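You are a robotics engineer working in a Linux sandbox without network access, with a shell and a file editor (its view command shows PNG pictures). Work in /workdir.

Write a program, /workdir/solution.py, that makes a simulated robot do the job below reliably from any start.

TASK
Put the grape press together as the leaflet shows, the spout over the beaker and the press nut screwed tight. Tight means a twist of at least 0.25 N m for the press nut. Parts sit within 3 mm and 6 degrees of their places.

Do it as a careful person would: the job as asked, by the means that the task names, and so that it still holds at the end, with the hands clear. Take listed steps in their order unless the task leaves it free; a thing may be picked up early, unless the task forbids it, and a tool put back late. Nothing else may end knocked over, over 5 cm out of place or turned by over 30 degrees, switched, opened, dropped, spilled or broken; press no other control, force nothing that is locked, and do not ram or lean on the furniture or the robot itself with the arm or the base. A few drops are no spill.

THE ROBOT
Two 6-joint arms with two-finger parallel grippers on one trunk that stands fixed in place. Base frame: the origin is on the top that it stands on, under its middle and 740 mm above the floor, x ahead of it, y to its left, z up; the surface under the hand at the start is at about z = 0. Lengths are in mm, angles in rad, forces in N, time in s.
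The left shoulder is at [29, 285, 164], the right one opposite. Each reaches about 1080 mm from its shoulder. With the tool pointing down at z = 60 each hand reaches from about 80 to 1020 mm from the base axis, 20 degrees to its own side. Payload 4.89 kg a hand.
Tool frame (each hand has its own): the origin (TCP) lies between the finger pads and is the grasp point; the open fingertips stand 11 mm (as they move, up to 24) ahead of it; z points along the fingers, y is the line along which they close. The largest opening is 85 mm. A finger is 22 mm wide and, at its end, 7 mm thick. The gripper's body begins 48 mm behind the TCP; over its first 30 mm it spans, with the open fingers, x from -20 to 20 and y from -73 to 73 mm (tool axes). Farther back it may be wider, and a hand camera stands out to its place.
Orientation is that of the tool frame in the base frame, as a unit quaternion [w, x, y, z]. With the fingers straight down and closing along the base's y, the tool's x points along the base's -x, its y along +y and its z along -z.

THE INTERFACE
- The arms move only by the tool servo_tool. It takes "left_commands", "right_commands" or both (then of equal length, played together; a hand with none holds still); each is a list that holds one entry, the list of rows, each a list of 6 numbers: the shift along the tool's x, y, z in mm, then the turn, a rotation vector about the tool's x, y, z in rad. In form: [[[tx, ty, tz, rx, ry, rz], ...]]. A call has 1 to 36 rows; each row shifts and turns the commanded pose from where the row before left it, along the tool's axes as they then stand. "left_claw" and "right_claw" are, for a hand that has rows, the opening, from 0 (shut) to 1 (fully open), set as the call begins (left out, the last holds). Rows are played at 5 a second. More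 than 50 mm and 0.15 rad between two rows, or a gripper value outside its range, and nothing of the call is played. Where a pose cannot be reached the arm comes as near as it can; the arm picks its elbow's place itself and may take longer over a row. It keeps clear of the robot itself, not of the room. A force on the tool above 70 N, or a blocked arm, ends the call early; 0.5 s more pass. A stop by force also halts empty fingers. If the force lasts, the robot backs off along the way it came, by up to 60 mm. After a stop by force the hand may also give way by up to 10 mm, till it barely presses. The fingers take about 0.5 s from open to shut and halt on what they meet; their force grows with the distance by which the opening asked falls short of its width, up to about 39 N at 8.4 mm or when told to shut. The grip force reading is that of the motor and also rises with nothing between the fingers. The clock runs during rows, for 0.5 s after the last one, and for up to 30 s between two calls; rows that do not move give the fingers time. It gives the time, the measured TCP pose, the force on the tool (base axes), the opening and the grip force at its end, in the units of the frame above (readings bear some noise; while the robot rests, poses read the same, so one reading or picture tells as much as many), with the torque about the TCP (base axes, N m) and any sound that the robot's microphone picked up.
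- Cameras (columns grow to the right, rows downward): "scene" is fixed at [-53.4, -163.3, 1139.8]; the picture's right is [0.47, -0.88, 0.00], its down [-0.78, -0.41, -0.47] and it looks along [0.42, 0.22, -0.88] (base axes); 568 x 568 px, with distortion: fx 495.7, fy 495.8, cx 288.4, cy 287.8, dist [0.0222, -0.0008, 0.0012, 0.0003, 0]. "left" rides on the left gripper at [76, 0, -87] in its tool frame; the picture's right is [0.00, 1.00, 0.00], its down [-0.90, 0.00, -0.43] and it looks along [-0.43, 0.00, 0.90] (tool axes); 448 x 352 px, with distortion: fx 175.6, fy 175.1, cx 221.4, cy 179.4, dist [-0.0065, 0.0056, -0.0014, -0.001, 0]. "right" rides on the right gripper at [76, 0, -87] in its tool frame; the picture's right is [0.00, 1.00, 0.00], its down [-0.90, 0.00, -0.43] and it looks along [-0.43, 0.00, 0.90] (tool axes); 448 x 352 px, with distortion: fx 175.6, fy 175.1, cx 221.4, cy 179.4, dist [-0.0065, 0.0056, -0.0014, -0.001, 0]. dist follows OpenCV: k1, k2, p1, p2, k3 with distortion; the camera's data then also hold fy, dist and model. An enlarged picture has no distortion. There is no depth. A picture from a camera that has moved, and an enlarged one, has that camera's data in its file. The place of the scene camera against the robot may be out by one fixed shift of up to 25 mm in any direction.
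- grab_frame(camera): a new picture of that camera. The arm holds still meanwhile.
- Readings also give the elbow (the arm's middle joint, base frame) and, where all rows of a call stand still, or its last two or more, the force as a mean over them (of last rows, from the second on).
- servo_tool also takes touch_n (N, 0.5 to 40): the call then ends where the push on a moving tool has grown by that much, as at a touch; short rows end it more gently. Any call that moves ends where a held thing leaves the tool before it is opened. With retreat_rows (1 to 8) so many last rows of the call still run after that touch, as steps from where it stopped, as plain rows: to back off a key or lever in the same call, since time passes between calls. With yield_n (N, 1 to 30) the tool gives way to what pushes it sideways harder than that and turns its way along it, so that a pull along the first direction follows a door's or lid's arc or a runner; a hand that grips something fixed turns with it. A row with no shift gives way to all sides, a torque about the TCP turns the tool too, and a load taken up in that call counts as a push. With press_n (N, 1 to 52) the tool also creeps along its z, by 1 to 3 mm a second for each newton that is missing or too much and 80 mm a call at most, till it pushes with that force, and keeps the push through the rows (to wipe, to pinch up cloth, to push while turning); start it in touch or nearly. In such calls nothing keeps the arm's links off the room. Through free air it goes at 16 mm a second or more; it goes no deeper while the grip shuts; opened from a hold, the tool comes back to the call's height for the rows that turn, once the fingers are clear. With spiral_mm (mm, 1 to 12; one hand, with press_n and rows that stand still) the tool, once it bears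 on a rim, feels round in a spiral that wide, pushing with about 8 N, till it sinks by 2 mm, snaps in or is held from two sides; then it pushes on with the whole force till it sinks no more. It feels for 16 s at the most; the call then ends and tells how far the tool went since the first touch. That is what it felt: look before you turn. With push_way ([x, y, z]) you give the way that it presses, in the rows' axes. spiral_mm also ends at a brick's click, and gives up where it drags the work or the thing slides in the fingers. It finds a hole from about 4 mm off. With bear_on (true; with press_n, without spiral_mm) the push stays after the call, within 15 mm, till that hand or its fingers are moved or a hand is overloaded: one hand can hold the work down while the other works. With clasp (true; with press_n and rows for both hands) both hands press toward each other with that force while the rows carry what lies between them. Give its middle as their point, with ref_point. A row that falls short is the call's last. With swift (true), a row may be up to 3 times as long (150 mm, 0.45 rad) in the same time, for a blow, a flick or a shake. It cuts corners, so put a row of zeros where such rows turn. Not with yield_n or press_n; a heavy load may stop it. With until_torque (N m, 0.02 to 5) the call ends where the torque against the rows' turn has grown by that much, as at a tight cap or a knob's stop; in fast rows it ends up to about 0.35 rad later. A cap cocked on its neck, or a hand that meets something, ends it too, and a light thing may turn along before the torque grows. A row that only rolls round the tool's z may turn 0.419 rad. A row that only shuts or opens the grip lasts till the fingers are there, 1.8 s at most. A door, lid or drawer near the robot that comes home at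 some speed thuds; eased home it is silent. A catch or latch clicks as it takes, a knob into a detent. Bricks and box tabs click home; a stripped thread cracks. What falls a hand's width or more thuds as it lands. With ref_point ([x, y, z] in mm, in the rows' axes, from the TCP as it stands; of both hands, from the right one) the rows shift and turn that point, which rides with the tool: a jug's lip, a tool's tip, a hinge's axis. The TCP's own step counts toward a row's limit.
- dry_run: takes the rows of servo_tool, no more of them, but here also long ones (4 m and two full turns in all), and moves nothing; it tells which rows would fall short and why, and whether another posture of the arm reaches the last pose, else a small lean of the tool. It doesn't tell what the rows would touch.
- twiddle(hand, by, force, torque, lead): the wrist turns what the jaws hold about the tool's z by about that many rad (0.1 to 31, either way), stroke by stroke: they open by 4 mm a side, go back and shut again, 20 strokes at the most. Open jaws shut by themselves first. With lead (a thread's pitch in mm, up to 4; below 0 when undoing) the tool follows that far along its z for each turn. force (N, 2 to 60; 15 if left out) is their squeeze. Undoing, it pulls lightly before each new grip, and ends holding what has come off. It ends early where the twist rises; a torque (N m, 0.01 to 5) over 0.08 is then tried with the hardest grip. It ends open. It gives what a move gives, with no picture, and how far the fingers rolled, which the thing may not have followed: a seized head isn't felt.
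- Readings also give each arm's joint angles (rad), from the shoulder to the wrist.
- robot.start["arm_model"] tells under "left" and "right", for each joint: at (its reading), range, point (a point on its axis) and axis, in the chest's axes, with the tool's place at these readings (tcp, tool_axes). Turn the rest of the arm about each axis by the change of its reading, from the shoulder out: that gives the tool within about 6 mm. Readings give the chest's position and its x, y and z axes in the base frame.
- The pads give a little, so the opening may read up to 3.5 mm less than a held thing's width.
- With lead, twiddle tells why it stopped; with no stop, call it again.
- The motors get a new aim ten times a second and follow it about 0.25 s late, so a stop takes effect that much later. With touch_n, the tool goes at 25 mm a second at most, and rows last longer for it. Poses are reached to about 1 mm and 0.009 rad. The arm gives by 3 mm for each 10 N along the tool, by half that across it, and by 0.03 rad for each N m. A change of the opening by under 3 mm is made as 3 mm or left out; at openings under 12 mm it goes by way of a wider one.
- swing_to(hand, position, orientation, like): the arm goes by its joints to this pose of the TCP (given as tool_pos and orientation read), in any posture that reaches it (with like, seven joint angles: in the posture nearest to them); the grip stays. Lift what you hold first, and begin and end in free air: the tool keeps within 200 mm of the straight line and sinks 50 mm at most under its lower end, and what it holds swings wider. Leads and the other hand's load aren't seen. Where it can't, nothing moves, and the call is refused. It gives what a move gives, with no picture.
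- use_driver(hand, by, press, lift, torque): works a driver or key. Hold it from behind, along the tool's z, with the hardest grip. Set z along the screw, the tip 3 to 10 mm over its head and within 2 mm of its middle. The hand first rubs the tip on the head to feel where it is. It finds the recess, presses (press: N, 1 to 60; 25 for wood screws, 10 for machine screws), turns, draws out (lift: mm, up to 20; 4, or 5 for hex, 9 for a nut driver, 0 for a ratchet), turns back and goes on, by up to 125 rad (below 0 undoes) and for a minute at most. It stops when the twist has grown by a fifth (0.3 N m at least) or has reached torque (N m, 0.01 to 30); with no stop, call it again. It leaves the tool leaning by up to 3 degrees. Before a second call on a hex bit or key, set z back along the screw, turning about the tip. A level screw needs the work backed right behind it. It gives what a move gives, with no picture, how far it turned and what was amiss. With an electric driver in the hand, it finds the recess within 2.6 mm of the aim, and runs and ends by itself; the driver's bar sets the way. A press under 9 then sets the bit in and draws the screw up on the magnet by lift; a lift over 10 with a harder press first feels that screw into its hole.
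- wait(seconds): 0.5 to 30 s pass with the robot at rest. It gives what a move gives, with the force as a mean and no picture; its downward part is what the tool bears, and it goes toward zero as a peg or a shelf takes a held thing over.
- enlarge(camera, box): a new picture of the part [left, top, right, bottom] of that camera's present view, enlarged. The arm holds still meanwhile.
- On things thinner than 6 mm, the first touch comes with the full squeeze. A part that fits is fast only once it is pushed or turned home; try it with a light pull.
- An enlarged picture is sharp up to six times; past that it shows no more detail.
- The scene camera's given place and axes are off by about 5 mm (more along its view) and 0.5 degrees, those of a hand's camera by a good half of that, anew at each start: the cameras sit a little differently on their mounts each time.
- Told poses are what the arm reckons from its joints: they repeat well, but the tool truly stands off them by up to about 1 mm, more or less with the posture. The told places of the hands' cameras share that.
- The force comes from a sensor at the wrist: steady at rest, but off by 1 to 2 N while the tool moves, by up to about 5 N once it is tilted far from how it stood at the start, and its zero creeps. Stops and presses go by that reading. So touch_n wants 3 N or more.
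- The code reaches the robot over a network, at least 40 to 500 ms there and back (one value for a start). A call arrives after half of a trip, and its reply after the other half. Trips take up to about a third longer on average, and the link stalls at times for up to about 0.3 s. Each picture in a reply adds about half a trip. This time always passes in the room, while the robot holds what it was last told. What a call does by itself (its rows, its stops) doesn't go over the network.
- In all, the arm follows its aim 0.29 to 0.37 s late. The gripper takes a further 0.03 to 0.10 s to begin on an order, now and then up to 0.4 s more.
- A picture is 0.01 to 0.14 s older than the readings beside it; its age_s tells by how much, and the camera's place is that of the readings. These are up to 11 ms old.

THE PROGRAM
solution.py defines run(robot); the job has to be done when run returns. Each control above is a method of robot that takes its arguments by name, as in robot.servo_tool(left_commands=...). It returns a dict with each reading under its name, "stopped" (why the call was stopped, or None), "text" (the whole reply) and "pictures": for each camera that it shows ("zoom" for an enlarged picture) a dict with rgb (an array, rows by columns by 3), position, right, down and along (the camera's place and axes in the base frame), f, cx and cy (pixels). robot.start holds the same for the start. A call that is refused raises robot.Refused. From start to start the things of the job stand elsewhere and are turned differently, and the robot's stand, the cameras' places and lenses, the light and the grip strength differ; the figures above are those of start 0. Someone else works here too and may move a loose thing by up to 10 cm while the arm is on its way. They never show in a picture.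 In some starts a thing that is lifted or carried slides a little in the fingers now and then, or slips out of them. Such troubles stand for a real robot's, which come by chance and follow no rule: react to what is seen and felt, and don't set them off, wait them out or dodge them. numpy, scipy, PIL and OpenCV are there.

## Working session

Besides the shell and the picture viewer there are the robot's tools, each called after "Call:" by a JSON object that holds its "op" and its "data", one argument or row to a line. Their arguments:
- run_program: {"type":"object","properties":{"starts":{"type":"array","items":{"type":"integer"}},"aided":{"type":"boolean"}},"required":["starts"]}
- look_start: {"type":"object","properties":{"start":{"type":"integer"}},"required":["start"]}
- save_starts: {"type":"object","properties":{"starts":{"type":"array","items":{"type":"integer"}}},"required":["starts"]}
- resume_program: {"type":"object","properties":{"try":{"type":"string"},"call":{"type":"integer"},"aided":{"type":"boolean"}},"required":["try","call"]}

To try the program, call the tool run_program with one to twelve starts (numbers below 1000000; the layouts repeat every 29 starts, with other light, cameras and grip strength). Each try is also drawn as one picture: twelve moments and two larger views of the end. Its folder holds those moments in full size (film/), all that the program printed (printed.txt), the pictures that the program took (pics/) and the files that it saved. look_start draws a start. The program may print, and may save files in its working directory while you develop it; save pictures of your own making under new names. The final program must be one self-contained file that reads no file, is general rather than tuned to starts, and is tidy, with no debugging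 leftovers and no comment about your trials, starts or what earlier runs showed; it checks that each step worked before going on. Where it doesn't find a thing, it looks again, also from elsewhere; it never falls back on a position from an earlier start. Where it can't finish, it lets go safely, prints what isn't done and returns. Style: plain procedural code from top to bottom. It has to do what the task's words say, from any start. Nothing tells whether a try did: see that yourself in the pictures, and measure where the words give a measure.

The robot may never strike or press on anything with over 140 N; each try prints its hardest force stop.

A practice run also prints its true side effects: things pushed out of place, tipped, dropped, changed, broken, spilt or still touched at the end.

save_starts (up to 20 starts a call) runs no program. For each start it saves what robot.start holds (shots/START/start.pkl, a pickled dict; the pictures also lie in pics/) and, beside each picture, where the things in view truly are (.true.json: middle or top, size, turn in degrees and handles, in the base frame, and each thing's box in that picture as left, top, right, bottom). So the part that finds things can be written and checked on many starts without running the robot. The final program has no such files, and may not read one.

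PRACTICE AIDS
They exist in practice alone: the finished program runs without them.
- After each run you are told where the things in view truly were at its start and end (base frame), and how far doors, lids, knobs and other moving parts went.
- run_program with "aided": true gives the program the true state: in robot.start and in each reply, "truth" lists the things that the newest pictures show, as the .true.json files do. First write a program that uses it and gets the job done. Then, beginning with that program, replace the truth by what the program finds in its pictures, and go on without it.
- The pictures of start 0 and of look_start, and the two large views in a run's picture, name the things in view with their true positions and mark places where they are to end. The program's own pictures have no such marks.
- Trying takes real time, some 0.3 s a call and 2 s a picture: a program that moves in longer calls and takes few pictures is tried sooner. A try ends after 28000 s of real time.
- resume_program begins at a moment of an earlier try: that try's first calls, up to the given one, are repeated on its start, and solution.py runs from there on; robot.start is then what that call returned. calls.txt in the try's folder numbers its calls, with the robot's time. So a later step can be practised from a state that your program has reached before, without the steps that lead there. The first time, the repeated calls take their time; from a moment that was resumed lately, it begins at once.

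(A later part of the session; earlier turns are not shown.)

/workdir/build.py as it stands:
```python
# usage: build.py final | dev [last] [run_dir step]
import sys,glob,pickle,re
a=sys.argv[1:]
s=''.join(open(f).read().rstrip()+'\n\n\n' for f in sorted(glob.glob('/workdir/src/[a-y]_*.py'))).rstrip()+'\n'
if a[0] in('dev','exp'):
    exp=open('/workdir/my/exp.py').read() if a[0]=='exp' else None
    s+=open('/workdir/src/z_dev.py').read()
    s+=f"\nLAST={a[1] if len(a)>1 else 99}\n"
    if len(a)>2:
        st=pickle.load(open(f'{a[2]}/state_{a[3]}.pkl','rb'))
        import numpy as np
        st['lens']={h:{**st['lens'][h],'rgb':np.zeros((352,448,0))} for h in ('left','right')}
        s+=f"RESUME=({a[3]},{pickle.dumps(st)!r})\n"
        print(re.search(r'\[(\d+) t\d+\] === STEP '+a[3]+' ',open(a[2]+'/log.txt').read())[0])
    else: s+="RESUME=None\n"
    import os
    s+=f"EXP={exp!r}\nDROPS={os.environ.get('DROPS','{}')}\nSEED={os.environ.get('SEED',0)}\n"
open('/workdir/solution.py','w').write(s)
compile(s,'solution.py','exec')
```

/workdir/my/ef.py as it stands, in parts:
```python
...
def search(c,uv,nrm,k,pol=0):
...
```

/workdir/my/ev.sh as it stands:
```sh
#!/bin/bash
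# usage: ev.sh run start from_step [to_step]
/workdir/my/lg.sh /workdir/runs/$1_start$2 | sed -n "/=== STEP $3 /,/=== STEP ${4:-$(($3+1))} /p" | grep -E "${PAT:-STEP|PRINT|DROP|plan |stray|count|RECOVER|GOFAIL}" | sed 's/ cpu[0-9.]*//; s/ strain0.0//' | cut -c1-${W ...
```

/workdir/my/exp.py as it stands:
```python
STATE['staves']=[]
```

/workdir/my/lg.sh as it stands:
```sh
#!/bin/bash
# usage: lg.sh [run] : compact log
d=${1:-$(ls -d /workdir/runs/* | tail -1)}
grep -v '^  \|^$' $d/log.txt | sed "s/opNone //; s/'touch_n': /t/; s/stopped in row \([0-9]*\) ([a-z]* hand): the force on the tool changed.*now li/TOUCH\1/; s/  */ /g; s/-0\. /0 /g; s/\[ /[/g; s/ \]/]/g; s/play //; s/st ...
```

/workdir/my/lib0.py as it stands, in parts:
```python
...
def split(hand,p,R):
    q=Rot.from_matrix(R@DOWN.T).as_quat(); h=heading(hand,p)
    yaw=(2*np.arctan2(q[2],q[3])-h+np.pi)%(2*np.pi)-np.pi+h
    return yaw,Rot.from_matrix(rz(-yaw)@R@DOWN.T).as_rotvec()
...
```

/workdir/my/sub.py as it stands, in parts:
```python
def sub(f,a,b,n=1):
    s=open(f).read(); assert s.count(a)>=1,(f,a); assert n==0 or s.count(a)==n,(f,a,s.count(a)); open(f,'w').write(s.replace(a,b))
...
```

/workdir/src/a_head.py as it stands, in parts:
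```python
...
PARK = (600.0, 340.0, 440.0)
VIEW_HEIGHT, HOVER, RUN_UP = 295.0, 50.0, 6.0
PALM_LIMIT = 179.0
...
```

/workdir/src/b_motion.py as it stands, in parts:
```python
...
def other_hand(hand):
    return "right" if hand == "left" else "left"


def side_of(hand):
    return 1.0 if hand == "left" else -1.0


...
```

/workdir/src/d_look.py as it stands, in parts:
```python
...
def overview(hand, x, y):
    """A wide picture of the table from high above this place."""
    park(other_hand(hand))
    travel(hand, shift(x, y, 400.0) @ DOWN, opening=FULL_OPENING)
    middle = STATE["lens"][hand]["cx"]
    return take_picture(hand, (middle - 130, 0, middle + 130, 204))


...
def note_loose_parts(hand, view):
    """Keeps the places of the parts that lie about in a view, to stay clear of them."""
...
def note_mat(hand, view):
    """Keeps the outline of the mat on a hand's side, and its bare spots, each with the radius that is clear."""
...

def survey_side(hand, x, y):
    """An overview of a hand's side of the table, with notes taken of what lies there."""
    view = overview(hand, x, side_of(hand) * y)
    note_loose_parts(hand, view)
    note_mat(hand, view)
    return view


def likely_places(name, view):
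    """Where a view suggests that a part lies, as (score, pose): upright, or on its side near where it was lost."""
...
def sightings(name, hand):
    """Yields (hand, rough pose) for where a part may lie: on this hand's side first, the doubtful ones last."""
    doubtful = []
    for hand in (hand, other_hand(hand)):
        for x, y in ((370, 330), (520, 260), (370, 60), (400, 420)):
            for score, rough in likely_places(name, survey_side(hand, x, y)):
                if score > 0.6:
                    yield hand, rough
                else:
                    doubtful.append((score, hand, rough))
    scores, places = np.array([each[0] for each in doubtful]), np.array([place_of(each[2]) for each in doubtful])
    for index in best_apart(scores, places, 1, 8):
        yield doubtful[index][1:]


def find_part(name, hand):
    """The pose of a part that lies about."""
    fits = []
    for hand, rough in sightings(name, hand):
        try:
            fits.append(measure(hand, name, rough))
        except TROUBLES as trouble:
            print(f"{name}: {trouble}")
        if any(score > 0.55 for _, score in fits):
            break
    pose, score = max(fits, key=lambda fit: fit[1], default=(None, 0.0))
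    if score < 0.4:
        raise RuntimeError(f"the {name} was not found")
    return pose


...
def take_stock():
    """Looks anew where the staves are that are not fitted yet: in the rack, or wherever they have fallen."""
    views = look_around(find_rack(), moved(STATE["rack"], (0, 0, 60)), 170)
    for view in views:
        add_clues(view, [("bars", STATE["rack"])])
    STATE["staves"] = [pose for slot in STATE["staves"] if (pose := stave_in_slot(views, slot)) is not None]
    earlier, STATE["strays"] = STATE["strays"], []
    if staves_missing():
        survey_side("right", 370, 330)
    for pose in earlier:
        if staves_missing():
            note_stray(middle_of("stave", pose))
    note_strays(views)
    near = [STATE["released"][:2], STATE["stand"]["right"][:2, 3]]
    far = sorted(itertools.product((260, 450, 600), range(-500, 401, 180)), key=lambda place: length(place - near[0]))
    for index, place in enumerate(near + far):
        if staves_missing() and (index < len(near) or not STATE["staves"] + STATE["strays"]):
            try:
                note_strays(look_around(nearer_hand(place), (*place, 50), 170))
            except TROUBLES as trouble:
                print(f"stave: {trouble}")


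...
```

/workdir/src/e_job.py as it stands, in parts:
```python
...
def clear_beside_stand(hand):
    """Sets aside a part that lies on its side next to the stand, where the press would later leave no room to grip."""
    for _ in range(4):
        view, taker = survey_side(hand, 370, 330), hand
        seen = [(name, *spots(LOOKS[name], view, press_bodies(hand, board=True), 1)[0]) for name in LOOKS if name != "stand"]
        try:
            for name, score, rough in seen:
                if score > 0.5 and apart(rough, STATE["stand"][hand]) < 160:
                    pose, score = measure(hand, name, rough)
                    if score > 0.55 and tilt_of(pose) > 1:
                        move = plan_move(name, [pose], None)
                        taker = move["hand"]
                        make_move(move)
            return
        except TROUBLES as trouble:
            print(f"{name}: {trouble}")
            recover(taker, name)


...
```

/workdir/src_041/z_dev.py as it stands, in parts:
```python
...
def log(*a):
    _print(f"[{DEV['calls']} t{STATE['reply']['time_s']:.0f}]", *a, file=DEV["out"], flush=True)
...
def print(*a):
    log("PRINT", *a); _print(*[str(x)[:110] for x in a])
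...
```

```bash
cd /workdir; PAT='.' W=170 my/ev.sh 041 98 17 | grep -v -E "settle|stand v" | head -120; cat my/mv.py | head -40
```

```text
[882 t1688] === STEP 17 block 1
[884 t1693] loose v217 nut3.5(312,302) was1.8(190,376) blo1.2(526,239)
[886 t1696] loose v218 nut3.5(312,302) was1.8(190,376) blo1.2(526,239)
[888 t1699] loose v219 nut3.5(312,302) was1.8(190,376) blo1.2(526,239)
[888 t1699] sight block right [527.3 237.8 32.]
[892 t1706] fit#161 block v[220] s0.61 [541. 242.6 6.5] tilt91.4 d[13.6 4.8 -7.5] rv[70.2 -70.4 -68.3]
[895 t1712] fit#162 block v[220, 221] s0.22 [540.9 242.8 6.3] tilt91.2 d[-0.2 -0.1 0.1] rv[-0.2 0.1 -0.1]
[895 t1712] sight block right [551.3 269.8 32.]
[898 t1718] fit#163 block v[222] s0.63 [511.3 237.6 9.2] tilt93.7 d[-40.1 -32.2 -4.8] rv[72.3 71.9 68.]
[901 t1725] fit#164 block v[222, 223] s0.28 [512.4 240.2 26.2] tilt93.7 d[2.8 16.9 0.] rv[0. 0.1 -1.3]
[904 t1732] loose v224 nut3.5(312,302) was1.8(190,376) blo1.2(526,239)
[907 t1738] loose v225 nut3.2(311,301) was1.6(189,377) blo1.2(526,239)
[909 t1741] loose v226 nut3.7(312,302) was1.6(189,377)
[911 t1744] loose v227 nut3.8(310,302) was1.6(189,377)
[911 t1744] sight block left [526.4 236.4 32.]
[914 t1748] fit#165 block v[228] s0.72 [523.3 239.3 33.6] tilt89.2 d[-3. 2.9 19.6] rv[73.7 -65.3 -74.5]
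[917 t1755] fit#166 block v[228, 229] s0.25 [524.1 239. 15.5] tilt90.7 d[2.4 -17.9 -1.] rv[1.5 0. 3.7]
[919 t1761] loose v230 was2.8(186,373) nut2.1(312,301)
[919 t1761] sight block left [300.3 207.3 32.]
[922 t1764] fit#167 block v[231] s0.23 [288.3 171.4 36.1] tilt89.9 d[-12. -35.9 22.1] rv[45.1 -97.7 -97.9]
[922 t1764] sight block left [524.3 241.3 32.]
[925 t1770] fit#168 block v[232] s0.62 [525.2 239.2 23.5] tilt90.4 d[0.9 -2.2 9.5] rv[69.6 -69.5 -69.]
[928 t1777] fit#169 block v[232, 233] s0.24 [525.6 239.1 23.1] tilt95.3 d[0.1 -0.4 -0.4] rv[4.9 0.6 -0.5]
[928 t1777] sight block left [402.1 142.1 32.]
[931 t1784] fit#170 block v[234] s0.14 [369.7 120.7 25.] tilt88.3 d[-32.4 -21.4 11.] rv[75.4 54.9 56.6]
[931 t1784] sight block left [526.4 352.4 32.]
[934 t1790] fit#171 block v[235] s0.72 [526.4 376.5 10.9] tilt88.1 d[0. 24.1 -3.1] rv[68. 67.7 70.1]
[937 t1796] fit#172 block v[235, 236] s0.49 [525. 371.2 34.2] tilt89.6 d[-5.3 23.3 -0.6] rv[1.5 0.4 0]
[937 t1796] sight block left [300.1 234.1 32.]
[940 t1801] fit#173 block v[237] s0.96 [308.7 179.4 12.9] tilt82.8 d[8.6 -54.8 -1.1] rv[11.4 -112.7 -127.9]
[943 t1808] fit#174 block v[237, 238] s0.00 [304.5 174.2 12.9] tilt82.8 d[5.1 0.5 -4.1] rv[0. 0 0.]
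[943 t1808] sight block left [297.3 207.1 32.]
[946 t1813] fit#175 block v[239] s0.44 [278.7 168.4 24.4] tilt90.3 d[-18.6 -38.7 10.4] rv[42.5 -100.6 -100.1]
[949 t1819] fit#176 block v[239, 240] s0.12 [257.3 178.4 13.6] tilt90.7 d[7.8 -10.7 22.4] rv[-0.1 178.6 -1.6]
[949 t1819] sight block right [389. -47.4 32.]
[953 t1831] fit#177 block v[241] s0.69 [379.7 -52.3 53.9] tilt89.8 d[-9.3 -4.9 39.9] rv[69.1 69.1 69.4]
[956 t1837] fit#178 block v[241, 242] s0.20 [379.7 -52. 49.8] tilt89.7 d[0.3 -4.1 0] rv[-0.1 -0.1 0.1]
[956 t1837] sight block right [389. -111.4 32.]
[959 t1843] fit#179 block v[243] s0.68 [379.3 -144. 55.5] tilt89.2 d[-9.7 -32.6 41.5] rv[68.7 68.7 69.6]
[962 t1849] fit#180 block v[243, 244] s0.54 [401.1 -148.4 12.1] tilt96.9 d[-4.3 -43.7 21.3] rv[0.1 -179.7 9.6]
[962 t1849] sight block right [441.7 -279. 32.]
[965 t1854] fit#181 block v[245] s0.72 [454.2 -270.6 13.1] tilt88.4 d[12.5 8.5 -0.9] rv[68.1 -68.2 -70.]
[968 t1859] fit#182 block v[245, 246] s0.19 [433.7 -269.3 48.1] tilt87.5 d[-1.2 34.4 21.4] rv[-0.2 179.8 6.4]
[968 t1859] PRINT block: neither hand can take it
[968 t1859] RECOVER right block 85.1 [362.9 -190.4 294.7] from None
[977 t1870] fit#184 block v[247, 249] s0.32 [321.8 135.2 169.] tilt2.3 d[0.5 -0.9 -8.1] rv[-2.3 0.1 0.1]
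[984 t1877] fit#186 block v[250, 252] s0.22 [322.5 134.2 176.6] tilt1.5 d[-0.2 0.2 -0.5] rv[0.4 -1.4 0.1]
[986 t1882] loose v253 was2.8(186,373) nut2.1(312,301)
[988 t1885] loose v254 was2.8(186,373) nut2.1(312,301)
[990 t1888] loose v255 was2.8(186,373) nut2.1(312,301) blo1.2(527,239)
[990 t1888] sight block right [527.1 238.8 32.]
[994 t1895] fit#187 block v[256] s0.62 [540.5 242.1 6.7] tilt91.4 d[13.4 3.4 -7.3] rv[70.5 -70. -68.6]
[997 t1901] fit#188 block v[256, 257] s0.22 [540.5 242.2 6.] tilt91.4 d[-0.1 -0.7 0] rv[0. 0. 1.4]
[997 t1901] sight block right [551.1 270.8 32.]
[1000 t1907] fit#189 block v[258] s0.73 [566.9 317. 19.] tilt93.4 d[15.8 46.2 5.] rv[93.1 6.9 0.7]
[1003 t1913] fit#190 block v[258, 259] s0.16 [566.6 317.6 21.9] tilt93.6 d[-0.4 2.8 -0.8] rv[0. 1.8 -1.7]
[1006 t1921] loose v260 was2.8(186,373) nut2.1(312,301) blo1.2(527,239)
[1009 t1926] loose v261 nut3.2(313,301) was1.5(193,373) blo1.2(527,239)
[1011 t1929] loose v262 nut3.6(311,300) was1.5(193,373)
[1013 t1933] loose v263 nut3.8(311,303) was1.5(193,373)
[1013 t1933] sight block left [525. 238.5 32.]
[1016 t1937] fit#191 block v[264] s0.49 [525.9 238.9 20.8] tilt94.6 d[0.9 0.4 6.8] rv[72.9 -72.3 -66.7]
[1019 t1945] fit#192 block v[264, 265] s0.20 [524.6 239. 20.3] tilt91.3 d[-0.1 -0.4 1.3] rv[-3.4 -0.7 -0.2]
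[1021 t1952] loose v266 was2.7(187,372) nut1.8(313,300)
[1021 t1952] sight block left [300.5 206.2 32.]
[1024 t1956] fit#193 block v[267] s0.22 [285.4 171.6 24.9] tilt85.1 d[-15.1 -34.6 10.9] rv[43.9 -92.1 -100.2]
[1024 t1956] sight block left [403.3 140.2 32.]
[1027 t1962] fit#194 block v[268] s0.58 [395.5 99.5 26.1] tilt92.2 d[-7.8 -40.7 12.1] rv[70.4 71.5 68.7]
[1030 t1969] fit#195 block v[268, 269] s0.10 [419.1 99.5 24.3] tilt88.3 d[-0.3 -0.9 23.7] rv[-0.4 179.7 -0.8]
[1030 t1969] sight block left [526.5 242.2 32.]
[1033 t1977] fit#196 block v[270] s0.61 [538.3 244. -0.7] tilt89.4 d[11.8 1.8 -14.7] rv[69.4 -68.4 -70.1]
[1036 t1984] fit#197 block v[270, 271] s0.29 [537.7 238.6 27.1] tilt86.4 d[5.1 27.9 0.9] rv[-3. -0.6 -9.6]
[1036 t1984] sight block left [300.8 208.8 32.]
[1039 t1990] fit#198 block v[272] s0.30 [289.9 174.1 35.9] tilt90.9 d[-10.9 -34.7 21.9] rv[46.9 -97.4 -96.]
[1039 t1990] sight block left [547. 350.5 32.]
[1042 t1998] fit#199 block v[273] s0.70 [521. 373.4 14.6] tilt92.3 d[-26. 22.9 0.6] rv[71.1 70.9 68.2]
[1045 t2004] fit#200 block v[273, 274] s0.02 [520.7 373.4 10.2] tilt92.4 d[-0.1 -4.4 -0.1] rv[0.1 0. 0.1]
[1045 t2004] sight block right [388.6 -47.2 32.]
[1049 t2013] fit#201 block v[275] s0.68 [380. -51.9 54.6] tilt90.0 d[-8.6 -4.7 40.6] rv[69.3 69.3 69.3]
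[1052 t2020] fit#202 block v[275, 276] s0.23 [380. -49.9 26.7] tilt90.1 d[2. -28. -0.] rv[0.1 -0.1 0.3]
[1052 t2020] sight block right [390.6 -111.2 32.]
[1055 t2026] fit#203 block v[277] s0.66 [379. -90.6 59.] tilt89.7 d[-11.7 20.6 45.] rv[75.6 64.6 75.9]
[1058 t2033] fit#204 block v[277, 278] s0.12 [379.2 -85.1 19.6] tilt89.7 d[-0.7 -39.9 0.] rv[0 0. -8.9]
[1058 t2033] sight block right [127.3 -377.4 32.]
[1061 t2040] fit#205 block v[279] s0.26 [110.7 -406.3 -1.7] tilt29.0 d[-16.6 -29. -15.7] rv[-6.8 -43.7 -170.8]
[1061 t2040] sight block right [442.8 -278.9 32.]
[1064 t2046] fit#206 block v[280] s0.74 [454. -270.7 12.7] tilt88.2 d[11.2 8.2 -1.3] rv[67.9 -68.1 -70.2]
[1067 t2051] fit#207 block v[280, 281] s0.16 [454. -270.7 11.9] tilt88.3 d[0 -0.8 0] rv[0. 0 -0.]
[1067 t2051] PRINT block: the block was not found
[1067 t2051] RECOVER right block 85.1 [363.2 -190.5 294.9] from None
[1076 t2063] fit#209 block v[282, 284] s0.31 [321.9 135.4 171.1] tilt4.1 d[0.4 -1. -6.] rv[-4.1 -0.8 0.]
[1083 t2070] fit#211 block v[285, 287] s0.22 [320.5 134. 175.9] tilt3.6 d[1.8 0.3 -1.1] rv[1.7 -3.2 0.1]
[1085 t2075] loose v288 was2.7(187,372) nut1.8(313,300)
[1087 t2078] loose v289 was2.7(187,372) nut1.8(313,300)
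[1089 t2082] loose v290 was2.7(187,372) nut1.8(313,300) blo1.1(526,239)
[1089 t2082] sight block right [526.4 239.3 32.]
[1093 t2088] fit#212 block v[291] s0.60 [540.5 235.8 10.9] tilt91.2 d[14.1 -3.5 -3.1] rv[70.1 -70.1 -68.6]
[1096 t2095] fit#213 block v[291, 292] s0.22 [540.5 242.1 10.8] tilt91.2 d[-6.4 -0.1 0] rv[0. 0.2 -4.5]
[1096 t2095] sight block right [550.4 271.3 32.]
[1099 t2102] fit#214 block v[293] s0.71 [567.5 317.3 19.] tilt93.4 d[17.1 46. 5.] rv[93.3 6. 0.1]
[1102 t2109] fit#215 block v[293, 294] s0.17 [569.2 316.8 24.5] tilt93.6 d[1.3 5.6 0.3] rv[0.1 0.8 -0.5]
[1105 t2116] loose v295 was2.7(187,372) nut1.8(313,300) blo1.1(526,239)
[1108 t2122] loose v296 nut3.3(313,303) was1.6(191,377) blo1.1(526,239)
[1110 t2125] loose v297 nut3.5(312,301) was1.6(191,377)
[1110 t2125] sight block left [401.7 140.8 32.]
[1113 t2129] fit#216 block v[298] s0.00 [369.9 119.6 36.] tilt90.0 d[-31.7 -21.2 22.] rv[75.7 58.1 58.1]
[1115 t2135] loose v299 nut3.5(311,303) was1.6(191,377)
[1115 t2135] sight block left [524.8 236.6 32.]
[1118 t2139] fit#217 block v[300] s0.62 [525.5 238.7 20.1] tilt90.2 d[0.7 2.1 6.1] rv[72.8 -67.1 -72.5]
[1121 t2146] fit#218 block v[300, 301] s0.19 [524.5 238.8 19.4] tilt91.8 d[-0.1 -0.7 1.] rv[1.6 -0.2 4.4]
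[1123 t2153] loose v302 was2.8(188,372) nut1.8(312,300)
[1123 t2153] sight block left [302.1 206.2 32.]
[1126 t2157] fit#219 block v[303] s0.00 [287.9 168.9 13.] tilt90.0 d[-14.3 -37.3 -1.] rv[29.6 -110.4 -110.4]
[1126 t2157] sight block left [526.1 240.2 32.]
[1129 t2164] fit#220 block v[304] s0.72 [523.4 239.5 32.8] tilt89.6 d[-2.7 -0.7 18.8] rv[71.8 -67.1 -72.3]
[1132 t2171] fit#221 block v[304, 305] s0.24 [524.5 239.1 20.7] tilt91.3 d[1.2 -12. -1.1] rv[1.7 -0.1 3.7]
[1132 t2171] sight block left [300.6 208.7 32.]
[1135 t2178] fit#222 block v[306] s0.29 [286.4 171.3 36.1] tilt91.0 d[-14.2 -37.5 22.1] rv[45.9 -98.6 -96.8]
[1135 t2178] sight block left [548.8 348.6 32.]
[1138 t2185] fit#223 block v[307] s0.66 [521.5 339.9 39.7] tilt92.9 d[-27.2 -8.7 25.7] rv[71.6 71.2 67.9]
# usage: mv.py prefix cols scale start:item ... (item = fit id or vN)
import sys
exec(open('/workdir/my/ov.py').read().split("if __name__")[0])
ims=[]; cache={}
for a in sys.argv[4:]:
    s,it=a.split(':'); d=f'/workdir/runs/{sys.argv[1]}_start{s}'
    if d not in cache: cache={d:load(d)}
    D=cache[d]
    for it in it.split(','):
      if it[0]=='v':
        im=getview(D,int(it[1:]))['rgb']; cv2.putText(im,f'{s} {it}',(4,16),0,0.55,(255,255,0),1,cv2.LINE_AA); ims.append(im); continue
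      F,vs=fitviews(D,int(it))
      ims+=[overlay(v,F['name'],F['pose'],F['others'],txt=f"{s} #{it} v{v['id']} {F['name']} {F['score']:.2f}") for v in vs]
sheet(ims,int(sys.argv[2]),float(sys.argv[3]))
```

View /workdir/runs/041_start98/film.png

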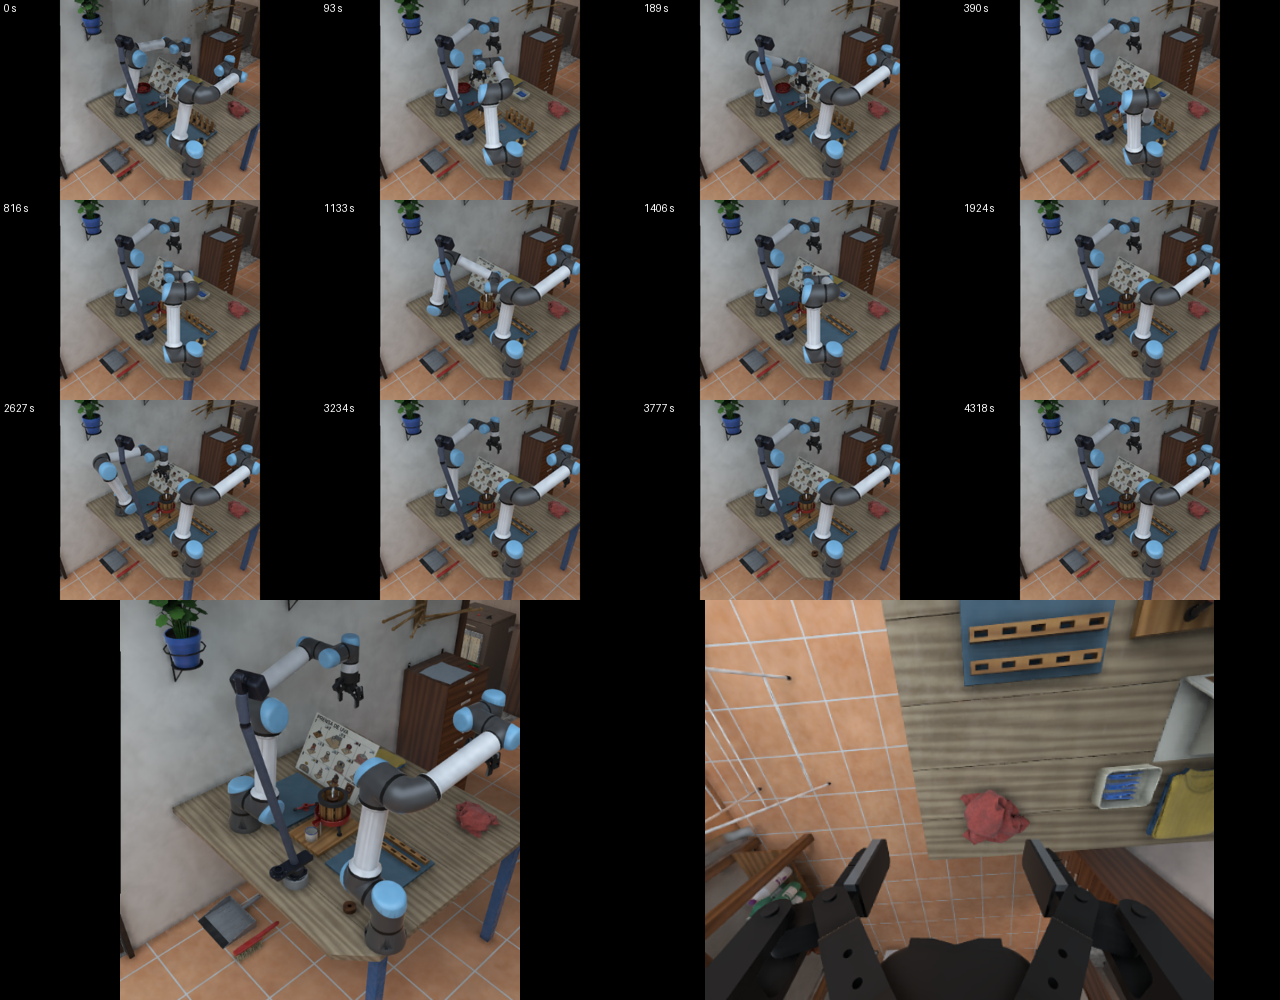

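```bash
cd /workdir; python3 my/mv.py 041 3 0.9 98:v217,v219,173,180; ls runs/041_start98/film | head -20; tail -5 runs/041_start98/printed.txt; cat my/t20.py | head -30
```

```text
00_0s.png
01_93s.png
02_189s.png
03_390s.png
04_816s.png
05_1133s.png
06_1406s.png
07_1924s.png
08_2627s.png
09_3234s.png
10_3777s.png
11_4318s.png
block: the block was not found
block: the block is no longer where it was
block: the block was not found
block: neither hand can take it
Stopped: the block could not be put in its place. Not done: block, washer, nut.
exec(open('/workdir/my/t4.py').read().split("ims=[]")[0])
def st(run,k):
    state(run,k); return load('runs/'+run)
def show(name,pose,num=0,n=6):
    seat,_=seat_of(name,num); t=time.time(); out=list(itertools.islice(moves_in_order(name,[pose],seat),3000))
    print(name,len(out),'cpu',round(time.time()-t,1)); seen=set()
    for m in out:
        a=m['pose']@m['grip']; b=m['seats'][0]; key=(m['width'],round(tilt_of(b),1),m['hand'])
        if key in seen: continue
        seen.add(key)
        print('    ',m['hand'],'D' if m['direct'] else 'S',f"c{m['cost']:.1f} w{m['width']} at",place_of(a).round(),'z',a[:3,2].round(1),f"slant{slant_of(a):.2f}",'put',place_of(b).round(),f"tilt{tilt_of(b):.2f} slant{slant_of(b@m['grip']):.2f}",len(m['seats']))
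if __name__=='__main__':
    D=st('039_start45',19); v=getview(D,238); note_loose_parts('left',v); note_mat('left',v); print([(round(r),p[:2,3].round()) for r,p in STATE['clear']['left']])
    show('nut',D['fits'][176]['pose']); show('nut',D['fits'][193]['pose'])
    D=st('039_start79',19); v=getview(D,183); note_loose_parts('left',v); note_mat('left',v); show('nut',D['fits'][146]['pose'])
```

View /workdir/my/v.png

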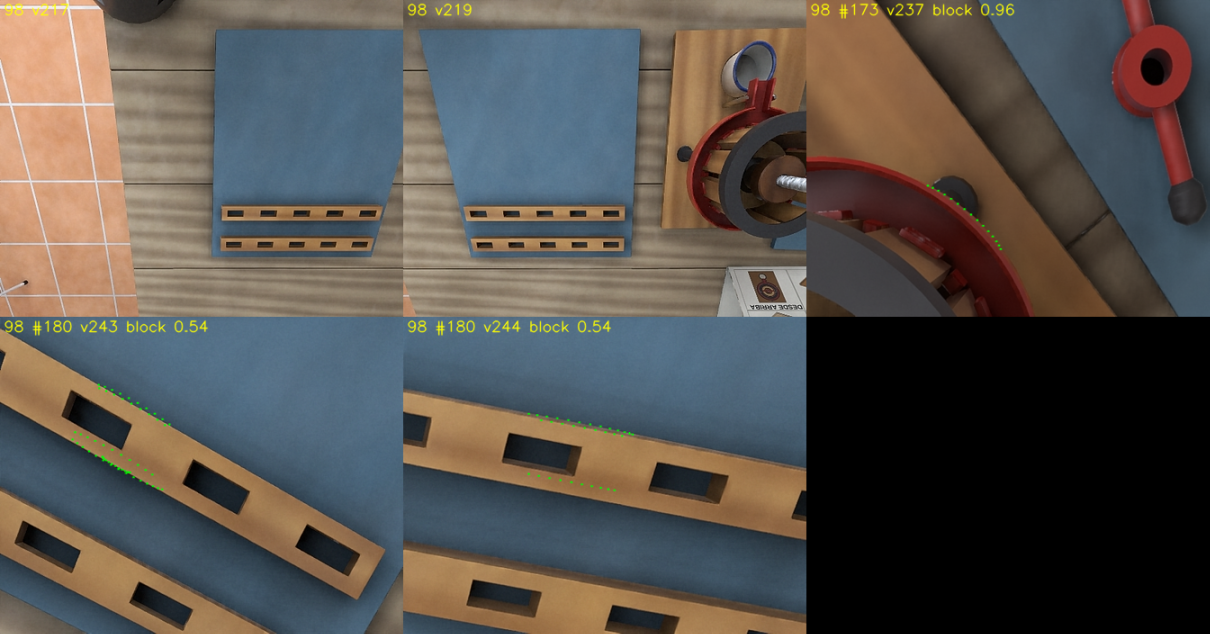

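```bash
cd /workdir; cat > my/acc.py <<'EOF'
import re,glob,sys,collections
out=collections.defaultdict(list)
for f in sorted(glob.glob('runs/03[5-9]_*/log.txt')+glob.glob('runs/04*_*/log.txt')):
    L=open(f).read().split('\n'); last=None
    for i,l in enumerate(L):
        m=re.search(r'fit#(\d+) (\w+) v\[\d+, \d+\] s([\d.]+) \[(.*?)\] tilt([\d.]+)',l)
        if m: last=m
        if '] plan ' in l and last and last.group(2)!='stave' and (' '+last.group(2)+' ') in l:
            ok=None
            for k in L[i+1:i+14]:
                if 'PRINT' in k: ok='BAD '+k.split('PRINT')[1][:45]; break
                if re.search(r'op0.0 .* w(\d+)',k): 
                    w=float(re.search(r' w([\d.]+) g',k).group(1))
                    if w>1.5: ok='ok'; break
            out[last.group(2)].append((float(last.group(3)),float(last.group(5)),f[5:-8],last.group(1),last.group(4),ok))
for n,v in out.items():
    v.sort(); print(n,len(v))
    for e in v[:5]: print('   ',e)
EOF
python3 my/acc.py
```

```text
nut 45
    (0.13, 90.1, '040_start79', '10', '308.9 399.   31.9', 'ok')
    (0.16, 83.4, '041_start101', '138', '388.7 340.8  29.1', 'ok')
    (0.18, 84.9, '041_start74', '181', '338.  288.7  29.1', 'ok')
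    (0.2, 100.5, '041_start109', '133', '306.4 186.9  13.2', 'ok')
    (0.28, 73.4, '041_start74', '6', '337.3 191.7  11.9', 'ok')
beaker 61
    (0.16, 85.3, '039_start70', '37', '499.3 180.7  21.2', 'BAD  beaker: the fingers met something beside the')
    (0.6, 89.3, '039_start70', '96', '495.5 204.4  26.7', 'ok')
    (0.65, 30.0, '039_start63', '9', '525.1 163.   10.8', 'BAD  beaker: the fingers met something beside the')
    (0.67, 1.8, '039_start59', '9', '428.  231.4  14. ', 'ok')
    (0.69, 1.4, '039_start57', '4', '461.4 292.8  15.3', 'ok')
pan 54
    (0.72, 0.4, '036_start47', '17', '430.6 423.8  13.7', 'ok')
    (0.72, 0.8, '041_start74', '22', '443.1 397.3  13.2', 'ok')
    (0.73, 0.9, '036_start56', '12', '431.2 401.9  13.1', 'ok')
    (0.74, 0.4, '036_start16', '16', '443.5 395.7  13.3', 'ok')
    (0.74, 0.4, '039_start63', '31', '378.6 315.   14.1', 'ok')
strainer 55
    (0.64, 2.3, '041_start93', '27', '347.1 -75.8  14.7', 'ok')
    (0.69, 0.3, '041_start98', '32', '298.4 -47.8  16. ', 'ok')
    (0.73, 0.3, '039_start63', '40', ' 352.9 -226.3   15.3', 'ok')
    (0.75, 0.3, '036_start50', '23', ' 344.9 -126.    16.8', 'ok')
    (0.78, 0.2, '035_start32', '27', ' 344.6 -125.9   15.9', 'ok')
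hoop 37
    (0.8, 1.3, '039_start60', '127', '246.4 485.6  15.5', 'ok')
    (0.8, 8.3, '041_start98', '111', '185.1 579.9   7.4', 'ok')
    (0.81, 9.0, '035_start32', '93', '256.5 496.5  12.3', 'ok')
    (0.82, 0.1, '039_start63', '175', '228.1 365.8  11.9', 'ok')
    (0.82, 8.4, '039_start59', '112', '205.6 466.1   8.9', 'ok')
plate 49
    (0.74, 0.3, '035_start37', '103', ' 378.4 -308.7   14.1', 'ok')
    (0.75, 0.5, '041_start112', '131', ' 231.4 -249.9   17.3', 'ok')
    (0.78, 0.1, '035_start32', '99', ' 364.1 -263.    12. ', 'ok')
    (0.79, 18.1, '041_start115', '108', ' 339.7 -315.5   14.5', 'ok')
    (0.8, 0.1, '039_start65', '115', ' 341.5 -294.2   14.6', 'ok')
block 74
    (0.41, 87.8, '041_start98', '434', ' 455.6 -259.3   57. ', 'BAD  block: the block is no longer where it was')
    (0.44, 90.5, '041_start98', '233', '395.6 140.1  40. ', 'BAD  block: the block is no longer where it was')
    (0.55, 0.8, '041_start112', '147', ' 357.4 -366.7   15.9', 'ok')
    (0.56, 0.3, '039_start70', '250', ' 245.8 -267.7   14.7', 'ok')
    (0.57, 23.8, '041_start115', '132', ' 184.9 -116.6   11. ', 'ok')
washer 44
    (0.57, 4.3, '035_start32', '116', '251.6 300.1  23.7', 'ok')
    (0.64, 3.2, '041_start74', '167', '249.7 312.1  22.2', 'ok')
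    (0.67, 5.7, '041_start112', '181', '258.1 159.6  16.2', 'BAD  washer: the fingers missed the washer')
    (0.71, 9.3, '039_start85', '134', '269.1 262.2  17.7', 'ok')
    (0.73, 1.8, '039_start59', '149', '243.9 304.   22.7', 'ok')
```

```bash
cd /workdir; PAT='.' W=170 my/ev.sh 041 112 19 | grep -v -E "settle|stand v" | head -40; PAT='.' W=170 my/ev.sh 041 112 18 | grep -E "fit#.*washer|PRINT|plan|TOUCH" | head -40
```

```text
[1062 t1715] === STEP 19 nut 0
[1064 t1720] loose v260 nut1.6(308,153)
[1064 t1720] sight nut left [308.5 153.4 36.]
[1067 t1722] fit#199 nut v[261] s0.89 [331.5 143.2 11.] tilt0.7 d[23. -10.2 -3.] rv[-0.7 0.2 6.5]
[1070 t1728] fit#200 nut v[261, 262] s0.86 [331.4 143.4 15.2] tilt0.9 d[-0.1 0.1 4.1] rv[0.4 0.6 0.1]
[1070 t1728] fit#201 nut v[261, 262] s0.65 [329.8 142. 44.6] tilt174.7 d[-2.1 1.3 2.6] rv[5.7 0.5 0.]
[1070 t1728] fit#202 nut v[261, 262] s0.35 [331. 143.1 21.3] tilt177.1 d[-0.5 0.2 -2.1] rv[-0.8 3.5 -0.5]
[1072 t1728] plan left nut c1.4 dry2 at[331.8 143.6 48.9] z[0 0 -1.] roll-0.1 put[389.6 -30.1 248.7] z[0 0. -1.] roll-0.0
[1075 t1747] fit#203 nut v[263] s0.85 [331.7 143.3 14.6] tilt0.9 d[0.3 -0.1 -0.6] rv[0.3 0.1 -0.3]
[1077 t1751] left n6 {t5.0} -> [332.1 144. 48.4] F[0.1 -0.1 -1.] w44.4 g0.0 
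[1078 t1752] left n1 op0.0 {} -> [331.9 144. 48.6] F[0.4 -0.3 -1.3] w28.9 g36.9 
[1080 t1756] DROP nut row 5 of 12 [343.8 109.4 198.6]
[1081 t1757] left n3 op42.9 {} -> [355.7 74. 238.] F[0.2 0.3 -1.9] w43.7 g0.0 ['heard:thud']
[1081 t1757] PRINT nut: dropped for a test
[1081 t1757] RECOVER left nut load 43.7 [355.7 74. 238.] from [331.7 143.3 14.6]
[1082 t1758] left n1 op0.0 {} -> [355.7 74.1 238.] F[0.3 0.4 -1.5] w0.0 g28.9 
[1083 t1760] left n1 op10.0 {} -> [355.7 74.1 237.9] F[0.6 0.4 -1.6] w10.0 g0.2 
[1092 t1767] fit#205 nut v[264, 266] s0.20 [384.7 -32.2 205.9] tilt6.0 d[4.9 2.2 -9.1] rv[-5.9 -4.7 131.1]
[1094 t1772] loose v267 nut1.3(342,102)
[1094 t1772] sight nut left [360.2 77.8 36.]
[1097 t1775] fit#206 nut v[268] s0.77 [345.1 64.7 16.5] tilt95.5 d[-15. -13.1 2.5] rv[-95.3 -4.8 -0.3]
[1100 t1781] fit#207 nut v[268, 269] s0.59 [344.9 64.8 16.5] tilt94.4 d[-0.2 0 0.1] rv[1. 0.4 -3.7]
[1100 t1781] fit#208 nut v[268, 269] s0.73 [343.2 95.3 17.1] tilt99.3 d[-0.1 3. 1.5] rv[14. 0.2 4.8]
[1100 t1781] fit#209 nut v[268, 269] s0.17 [339.7 67.5 17.6] tilt84.8 d[-4.9 1.9 1.1] rv[-0.5 1.8 1.3]
[1100 t1781] PRINT nut: neither hand can take it
[1100 t1781] RECOVER left nut 85.1 [264.6 -42.8 295.2] from None
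[1108 t1792] fit#211 nut v[270, 272] s0.23 [389.9 -21.5 213.4] tilt2.1 d[-0.3 -8.5 -1.7] rv[0.2 2.4 117.7]
[1110 t1797] loose v273 nut1.3(320,101)
[1110 t1797] sight nut left [322. 80.9 36.]
[1113 t1800] fit#212 nut v[274] s0.82 [344.6 64.9 13.3] tilt95.9 d[22.6 -15.9 -0.7] rv[-95.6 -7.8 -3.9]
[1116 t1806] fit#213 nut v[274, 275] s0.62 [344. 65.2 19.2] tilt94.8 d[0.1 -6. -0.3] rv[1. 0.1 -0.6]
[1116 t1806] fit#214 nut v[274, 275] s0.71 [343. 95.7 24.1] tilt101.3 d[1.2 7.3 2.] rv[16.3 0. 0]
[1116 t1806] fit#215 nut v[274, 275] s0.13 [338.3 67.9 19.4] tilt83.8 d[-5.4 1.2 1.2] rv[-1.3 0.1 1.3]
[1116 t1806] PRINT nut: neither hand can take it
[1116 t1806] RECOVER left nut 85.1 [224.2 -43. 296.5] from None
[1124 t1817] fit#217 nut v[276, 278] s0.21 [392.2 -24.4 214.9] tilt1.8 d[-2.6 -5.7 -0.2] rv[-1.7 1.1 129.9]
[1126 t1822] loose v279 nut1.4(340,104)
[1126 t1822] sight nut left [322.3 79.6 36.]
[1129 t1825] fit#218 nut v[280] s0.79 [344.6 65.1 13.] tilt95.5 d[22.3 -14.6 -1.] rv[-95.2 -7.5 -3.5]
[1132 t1832] fit#219 nut v[280, 281] s0.51 [344.8 65.1 17.4] tilt95.8 d[0.7 -4.3 -0.4] rv[-0.3 0.2 -1.9]
[843 t1388] fit#160 washer v[206] s0.97 [242.1 205. 19.9] tilt12.1 d[-1.1 -0.3 5.9] rv[6.4 14.8 144.8]
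[846 t1391] fit#161 washer v[206, 207] s0.86 [243. 206. 22.8] tilt2.2 d[-0.1 -0.7 3.1] rv[-4.5 -12.7 -140.4]
[848 t1391] plan left washer c1.7 dry2 at[244.9 204.8 46.6] z[-0.2 0.2 -1.] roll0.5 put[390.9 -31.3 222.9] z[-0.2 0.2 -1.] roll0.1
[851 t1406] fit#162 washer v[208] s0.88 [243.4 205.4 22.3] tilt1.9 d[0.7 0. -0.5] rv[0.2 -0.3 0.]
[855 t1413] PRINT washer: the left hand was stopped in row 3 (left hand): the held thing left the tool; the commanded pose is now the measured one
[866 t1424] fit#164 washer v[209, 211] s0.18 [388.3 -30.3 202.3] tilt0.1 d[1.3 0.3 3.2] rv[0.2 0.1 0]
[871 t1432] fit#165 washer v[213] s0.99 [236.3 200.6 21.3] tilt5.7 d[1.1 0.9 7.3] rv[-4. 4.1 4.8]
[874 t1435] fit#166 washer v[213, 214] s0.79 [236.8 201.2 24.4] tilt2.1 d[0.3 0.3 3.2] rv[3.8 -1.9 -5.9]
[876 t1435] plan left washer c1.7 dry2 at[239.5 200.8 48.2] z[-0.3 0.1 -0.9] roll-0.1 put[391.4 -30.5 222.9] z[-0.3 0.1 -1.] roll-0.4
[879 t1451] fit#167 washer v[215] s0.84 [237.3 201.2 23.] tilt1.9 d[0.5 0.2 -1.4] rv[0.1 -0.2 0]
[885 t1460] PRINT washer: the left hand was stopped in row 3 (left hand): the held thing left the tool; the commanded pose is now the measured one
[896 t1471] fit#169 washer v[216, 218] s0.16 [391.2 -32.7 199.8] tilt0.6 d[-1.6 2.7 0.8] rv[-0.2 -0.5 0.]
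[901 t1478] fit#170 washer v[220] s0.99 [232.7 194.6 22.] tilt6.4 d[0.2 0.8 8.] rv[-3.6 5.4 29.]
[904 t1482] fit#171 washer v[220, 221] s0.79 [233. 195. 21.6] tilt2.1 d[0.5 0.2 -0.4] rv[3. -4.2 1.6]
[906 t1482] plan left washer c2.4 dry2 at[233.8 195. 44.8] z[0 0 -1.] roll0.3 strain0.4 put[389.6 -30.1 222.4] z[0 0. -1.] roll-0.2
[909 t1498] fit#172 washer v[222] s0.87 [233.6 194.5 22.6] tilt1.2 d[0.8 0.1 1.] rv[0.4 -0.9 0.]
[915 t1508] PRINT washer: dropped for a test
[926 t1518] fit#174 washer v[223, 225] s0.17 [390.2 -30.2 202.8] tilt1.3 d[-0.6 0.1 3.7] rv[-0.7 1.1 0]
[931 t1524] fit#175 washer v[227] s0.98 [256.9 161.3 12.2] tilt11.6 d[-0.4 0. -1.8] rv[8.7 8. 30.6]
[934 t1528] fit#176 washer v[227, 228] s0.73 [258.2 160.5 16.9] tilt3.2 d[0.2 -0.5 4.9] rv[-6.6 -6.8 -58.7]
[936 t1528] plan left washer c1.7 dry2 at[259.5 160.5 40.1] z[-0.1 0. -1.] roll-0.0 put[389.6 -30.1 222.4] z[0 0. -1.] roll0.3
[939 t1542] fit#177 washer v[229] s0.82 [257.3 160. 16.3] tilt2.5 d[-0.6 -0.8 -0.7] rv[0.3 -0.6 0.]
[943 t1549] left n5 {t5.0} -> [258.1 160.3 42.3] F[0.2 -0.7 -0.4] w54.4 g0.4 TOUCH5 
[945 t1551] PRINT washer: the fingers missed the washer
[955 t1561] fit#179 washer v[230, 232] s0.18 [390.5 -31.4 202.6] tilt1.1 d[-0.9 1.4 3.6] rv[0.1 -1.1 0.]
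[960 t1568] fit#180 washer v[234] s0.98 [257. 160.4 11.7] tilt11.5 d[-0.7 -0.4 -2.3] rv[8.5 7.9 30.6]
[963 t1572] fit#181 washer v[234, 235] s0.67 [258.1 159.6 16.2] tilt5.7 d[0.1 -0.4 4.7] rv[-7.5 -2.1 -29.1]
[965 t1572] plan left washer c1.8 dry2 at[260.4 159.9 39.4] z[-0.1 0 -1.] roll-0.5 put[389.6 -30.1 222.4] z[0 0. -1.] roll-0.7
[968 t1586] fit#182 washer v[236] s0.73 [257.1 160. 16.7] tilt4.5 d[-1.1 0.4 0.4] rv[0.1 -1.2 0]
[972 t1592] left n5 {t5.0} -> [258.6 161.2 42.6] F[0.2 -0.1 0.1] w54.4 g0.0 TOUCH5 
[974 t1595] PRINT washer: the fingers missed the washer
[984 t1604] fit#184 washer v[237, 239] s0.26 [390.2 -29.5 202.7] tilt0.7 d[-0.6 -0.5 3.6] rv[0.5 0.7 0.]
[989 t1611] fit#185 washer v[241] s0.98 [256.8 161.5 11.5] tilt11.5 d[-2.3 -0.5 -2.5] rv[5.8 10. 0.]
[992 t1614] fit#186 washer v[241, 242] s0.76 [258. 160.6 17.2] tilt3.5 d[0.2 -0.3 5.9] rv[-8.2 -3.1 58.5]
[994 t1614] plan left washer c2.3 dry2 at[261.2 159.9 40.9] z[-0.3 0.1 -0.9] roll-0.2 put[390.1 -31.8 222.9] z[-0.1 0.3 -1.] roll0.5
[997 t1628] fit#187 washer v[243] s0.81 [257.9 159.9 15.4] tilt3.3 d[0.2 -0.7 -1.8] rv[0.1 -0.2 0]
[1001 t1635] left n5 {t5.0} -> [261. 160.1 41.8] F[0.8 0.4 -1.] w54.4 g0.0 TOUCH5 
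[1003 t1637] PRINT washer: the fingers missed the washer
[1013 t1647] fit#189 washer v[244, 246] s0.22 [390.1 -30.9 203.6] tilt0.9 d[-0.5 0.9 4.6] rv[1. 0. 0.]
[1018 t1654] fit#190 washer v[248] s0.98 [255.8 158.6 11.4] tilt11.5 d[-2.3 -0.7 -2.6] rv[10.4 6. 58.7]
```

```bash
cd /workdir; python3 my/mv.py 041 4 0.7 112:208,214,176,181
```

```text
(no output)
```

View /workdir/my/v.png

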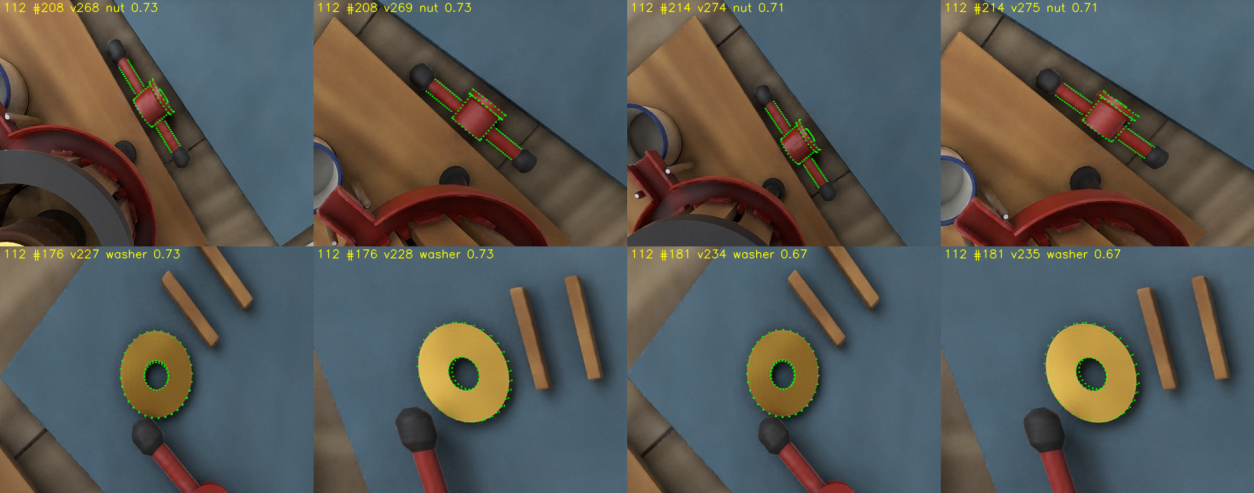

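```bash
cd /workdir; cat my/sub.py; python3 - <<'EOF'
import sys; sys.path.insert(0,'my')
from sub import *
sub(D,'''def survey_side(hand, x, y):
    """An overview of a hand's side of the table, with notes taken of what lies there."""
    view = overview(hand, x, side_of(hand) * y)
    note_loose_parts(hand, view)
    note_mat(hand, view)
    return view
''','''def survey_side(hand, place=OVERVIEWS[0]):
    """An overview of a hand's side of the table, with notes taken of what lies there."""
    view = overview(hand, place[0], side_of(hand) * place[1])
    note_loose_parts(hand, view)
    if place == OVERVIEWS[0]:
        note_mat(hand, view)
    return view
''')
sub(D,'''    for hand in (hand, other_hand(hand)):
        for x, y in ((370, 330), (520, 260), (370, 60), (400, 420)):
            for score, rough in likely_places(name, survey_side(hand, x, y)):
                if score > 0.6:
                    yield hand, rough
                else:
                    doubtful.append((score, hand, rough))
''','''    for hand, place in itertools.product((hand, other_hand(hand)), OVERVIEWS):
        for score, rough in likely_places(name, survey_side(hand, place)):
            if score > 0.6:
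                yield hand, rough
            else:
                doubtful.append((score, hand, rough))
''')
sub(D,'''    if score < 0.4:
        raise RuntimeError(f"the {name} was not found")''','''    if score < 0.5:
        raise RuntimeError(f"the {name} was not found")''')
sub(D,'survey_side("right", 370, 330)','survey_side("right")')
sub(J,'survey_side(hand, 370, 330), hand','survey_side(hand), hand')
sub(D,'itertools.product((260, 450, 600), range(-500, 401, 180))','itertools.product((130, 300, 460, 620), range(-500, 401, 180))')
sub(A,'''VIEW_HEIGHT, HOVER''','''# The places (x, and y toward the hand's side) from which a hand looks over the table; the first shows its mat.
OVERVIEWS = ((370, 330), (210, 220), (520, 260), (370, 60), (400, 420), (680, 280))
VIEW_HEIGHT, HOVER''')
EOF
python3 build.py dev 99 runs/041_start98 17
```

```text
def sub(f,a,b,n=1):
    s=open(f).read(); assert s.count(a)>=1,(f,a); assert n==0 or s.count(a)==n,(f,a,s.count(a)); open(f,'w').write(s.replace(a,b))
def between(f,a,b,new):
    s=open(f).read(); i=s.index(a); j=s.index(b,i) if b else len(s); open(f,'w').write(s[:i]+new+s[j:])
A,B,C,D,J,Z=['/workdir/src/'+n+'.py' for n in ('a_head','b_motion','c_vision','d_look','e_job','z_dev')]
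[882 t1688] === STEP 17 
```

Call:
{"op": "resume_program", "data": {
  "try": "041_start98",
  "call": 882
}}

```text
start 98: the program ran to its end; ended at 2067 s after 182 calls; force stops 0; side effects: none; picture: runs/042_start98/film.png
truly, at the start (base frame, mm): press stand middle [282.0, 134.0, 112.0], turned -89.0 degrees; juice pan middle [383.0, 553.0, 27.0], turned -92.0 degrees; enamel beaker middle [437.0, 310.0, 38.0], turned 146.0 degrees; stave middle [390.0, -104.0, 64.0], turned -90.0 degrees; stave middle [390.0, -160.0, 64.0], turned -90.0 degrees; stave middle [390.0, -216.0, 64.0], turned -90.0 degrees; stave middle [390.0, -272.0, 64.0], turned -90.0 degrees; stave middle [445.0, -48.0, 64.0], turned -90.0 degrees; stave middle [445.0, -104.0, 64.0], turned -90.0 degrees; stave middle [445.0, -160.0, 64.0], turned -90.0 degrees; stave middle [445.0, -216.0, 64.0], turned -90.0 degrees; stave middle [445.0, -272.0, 64.0], turned -90.0 degrees; pressing plate middle [273.0, -309.0, 42.0], turned 14.0 degrees; press nut middle [312.0, 302.0, 26.0], turned -19.0 degrees; leaflet middle [595.0, 390.0, 133.0], turned -90.0 degrees; peg jaw middle [715.0, 105.0, 12.0], turned to -0.0 degrees (shut 0.0, open 17.0)
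truly, at the end (base frame, mm): press stand middle [283.0, 134.0, 112.0], turned -89.0 degrees; juice pan middle [308.0, 135.0, 87.0], turned -90.0 degrees; top hoop middle [322.0, 135.0, 173.0], turned 20.0 degrees; enamel beaker middle [198.0, 133.0, 39.0], turned -72.0 degrees; thrust washer middle [323.0, 135.0, 201.0], turned -108.0 degrees; stave middle [280.0, 166.0, 129.0], turned -126.0 degrees; stave middle [306.0, 185.0, 129.0], turned -162.0 degrees; stave middle [338.0, 185.0, 129.0], turned 162.0 degrees; stave middle [365.0, 167.0, 129.0], turned -53.0 degrees; stave middle [375.0, 136.0, 129.0], turned -90.0 degrees; stave middle [365.0, 105.0, 129.0], turned -126.0 degrees; stave middle [339.0, 85.0, 129.0], turned -162.0 degrees; stave middle [307.0, 85.0, 129.0], turned 163.0 degrees; stave middle [280.0, 104.0, 129.0], turned -54.0 degrees; stave middle [270.0, 135.0, 129.0], turned -90.0 degrees; pressing plate middle [323.0, 135.0, 127.0], turned 30.0 degrees
truly, parts that move: peg jaw turns from 0 (shut) to 17 (open) degrees: -0 at the start, -0 to -0 on the way, -0 at the end
```

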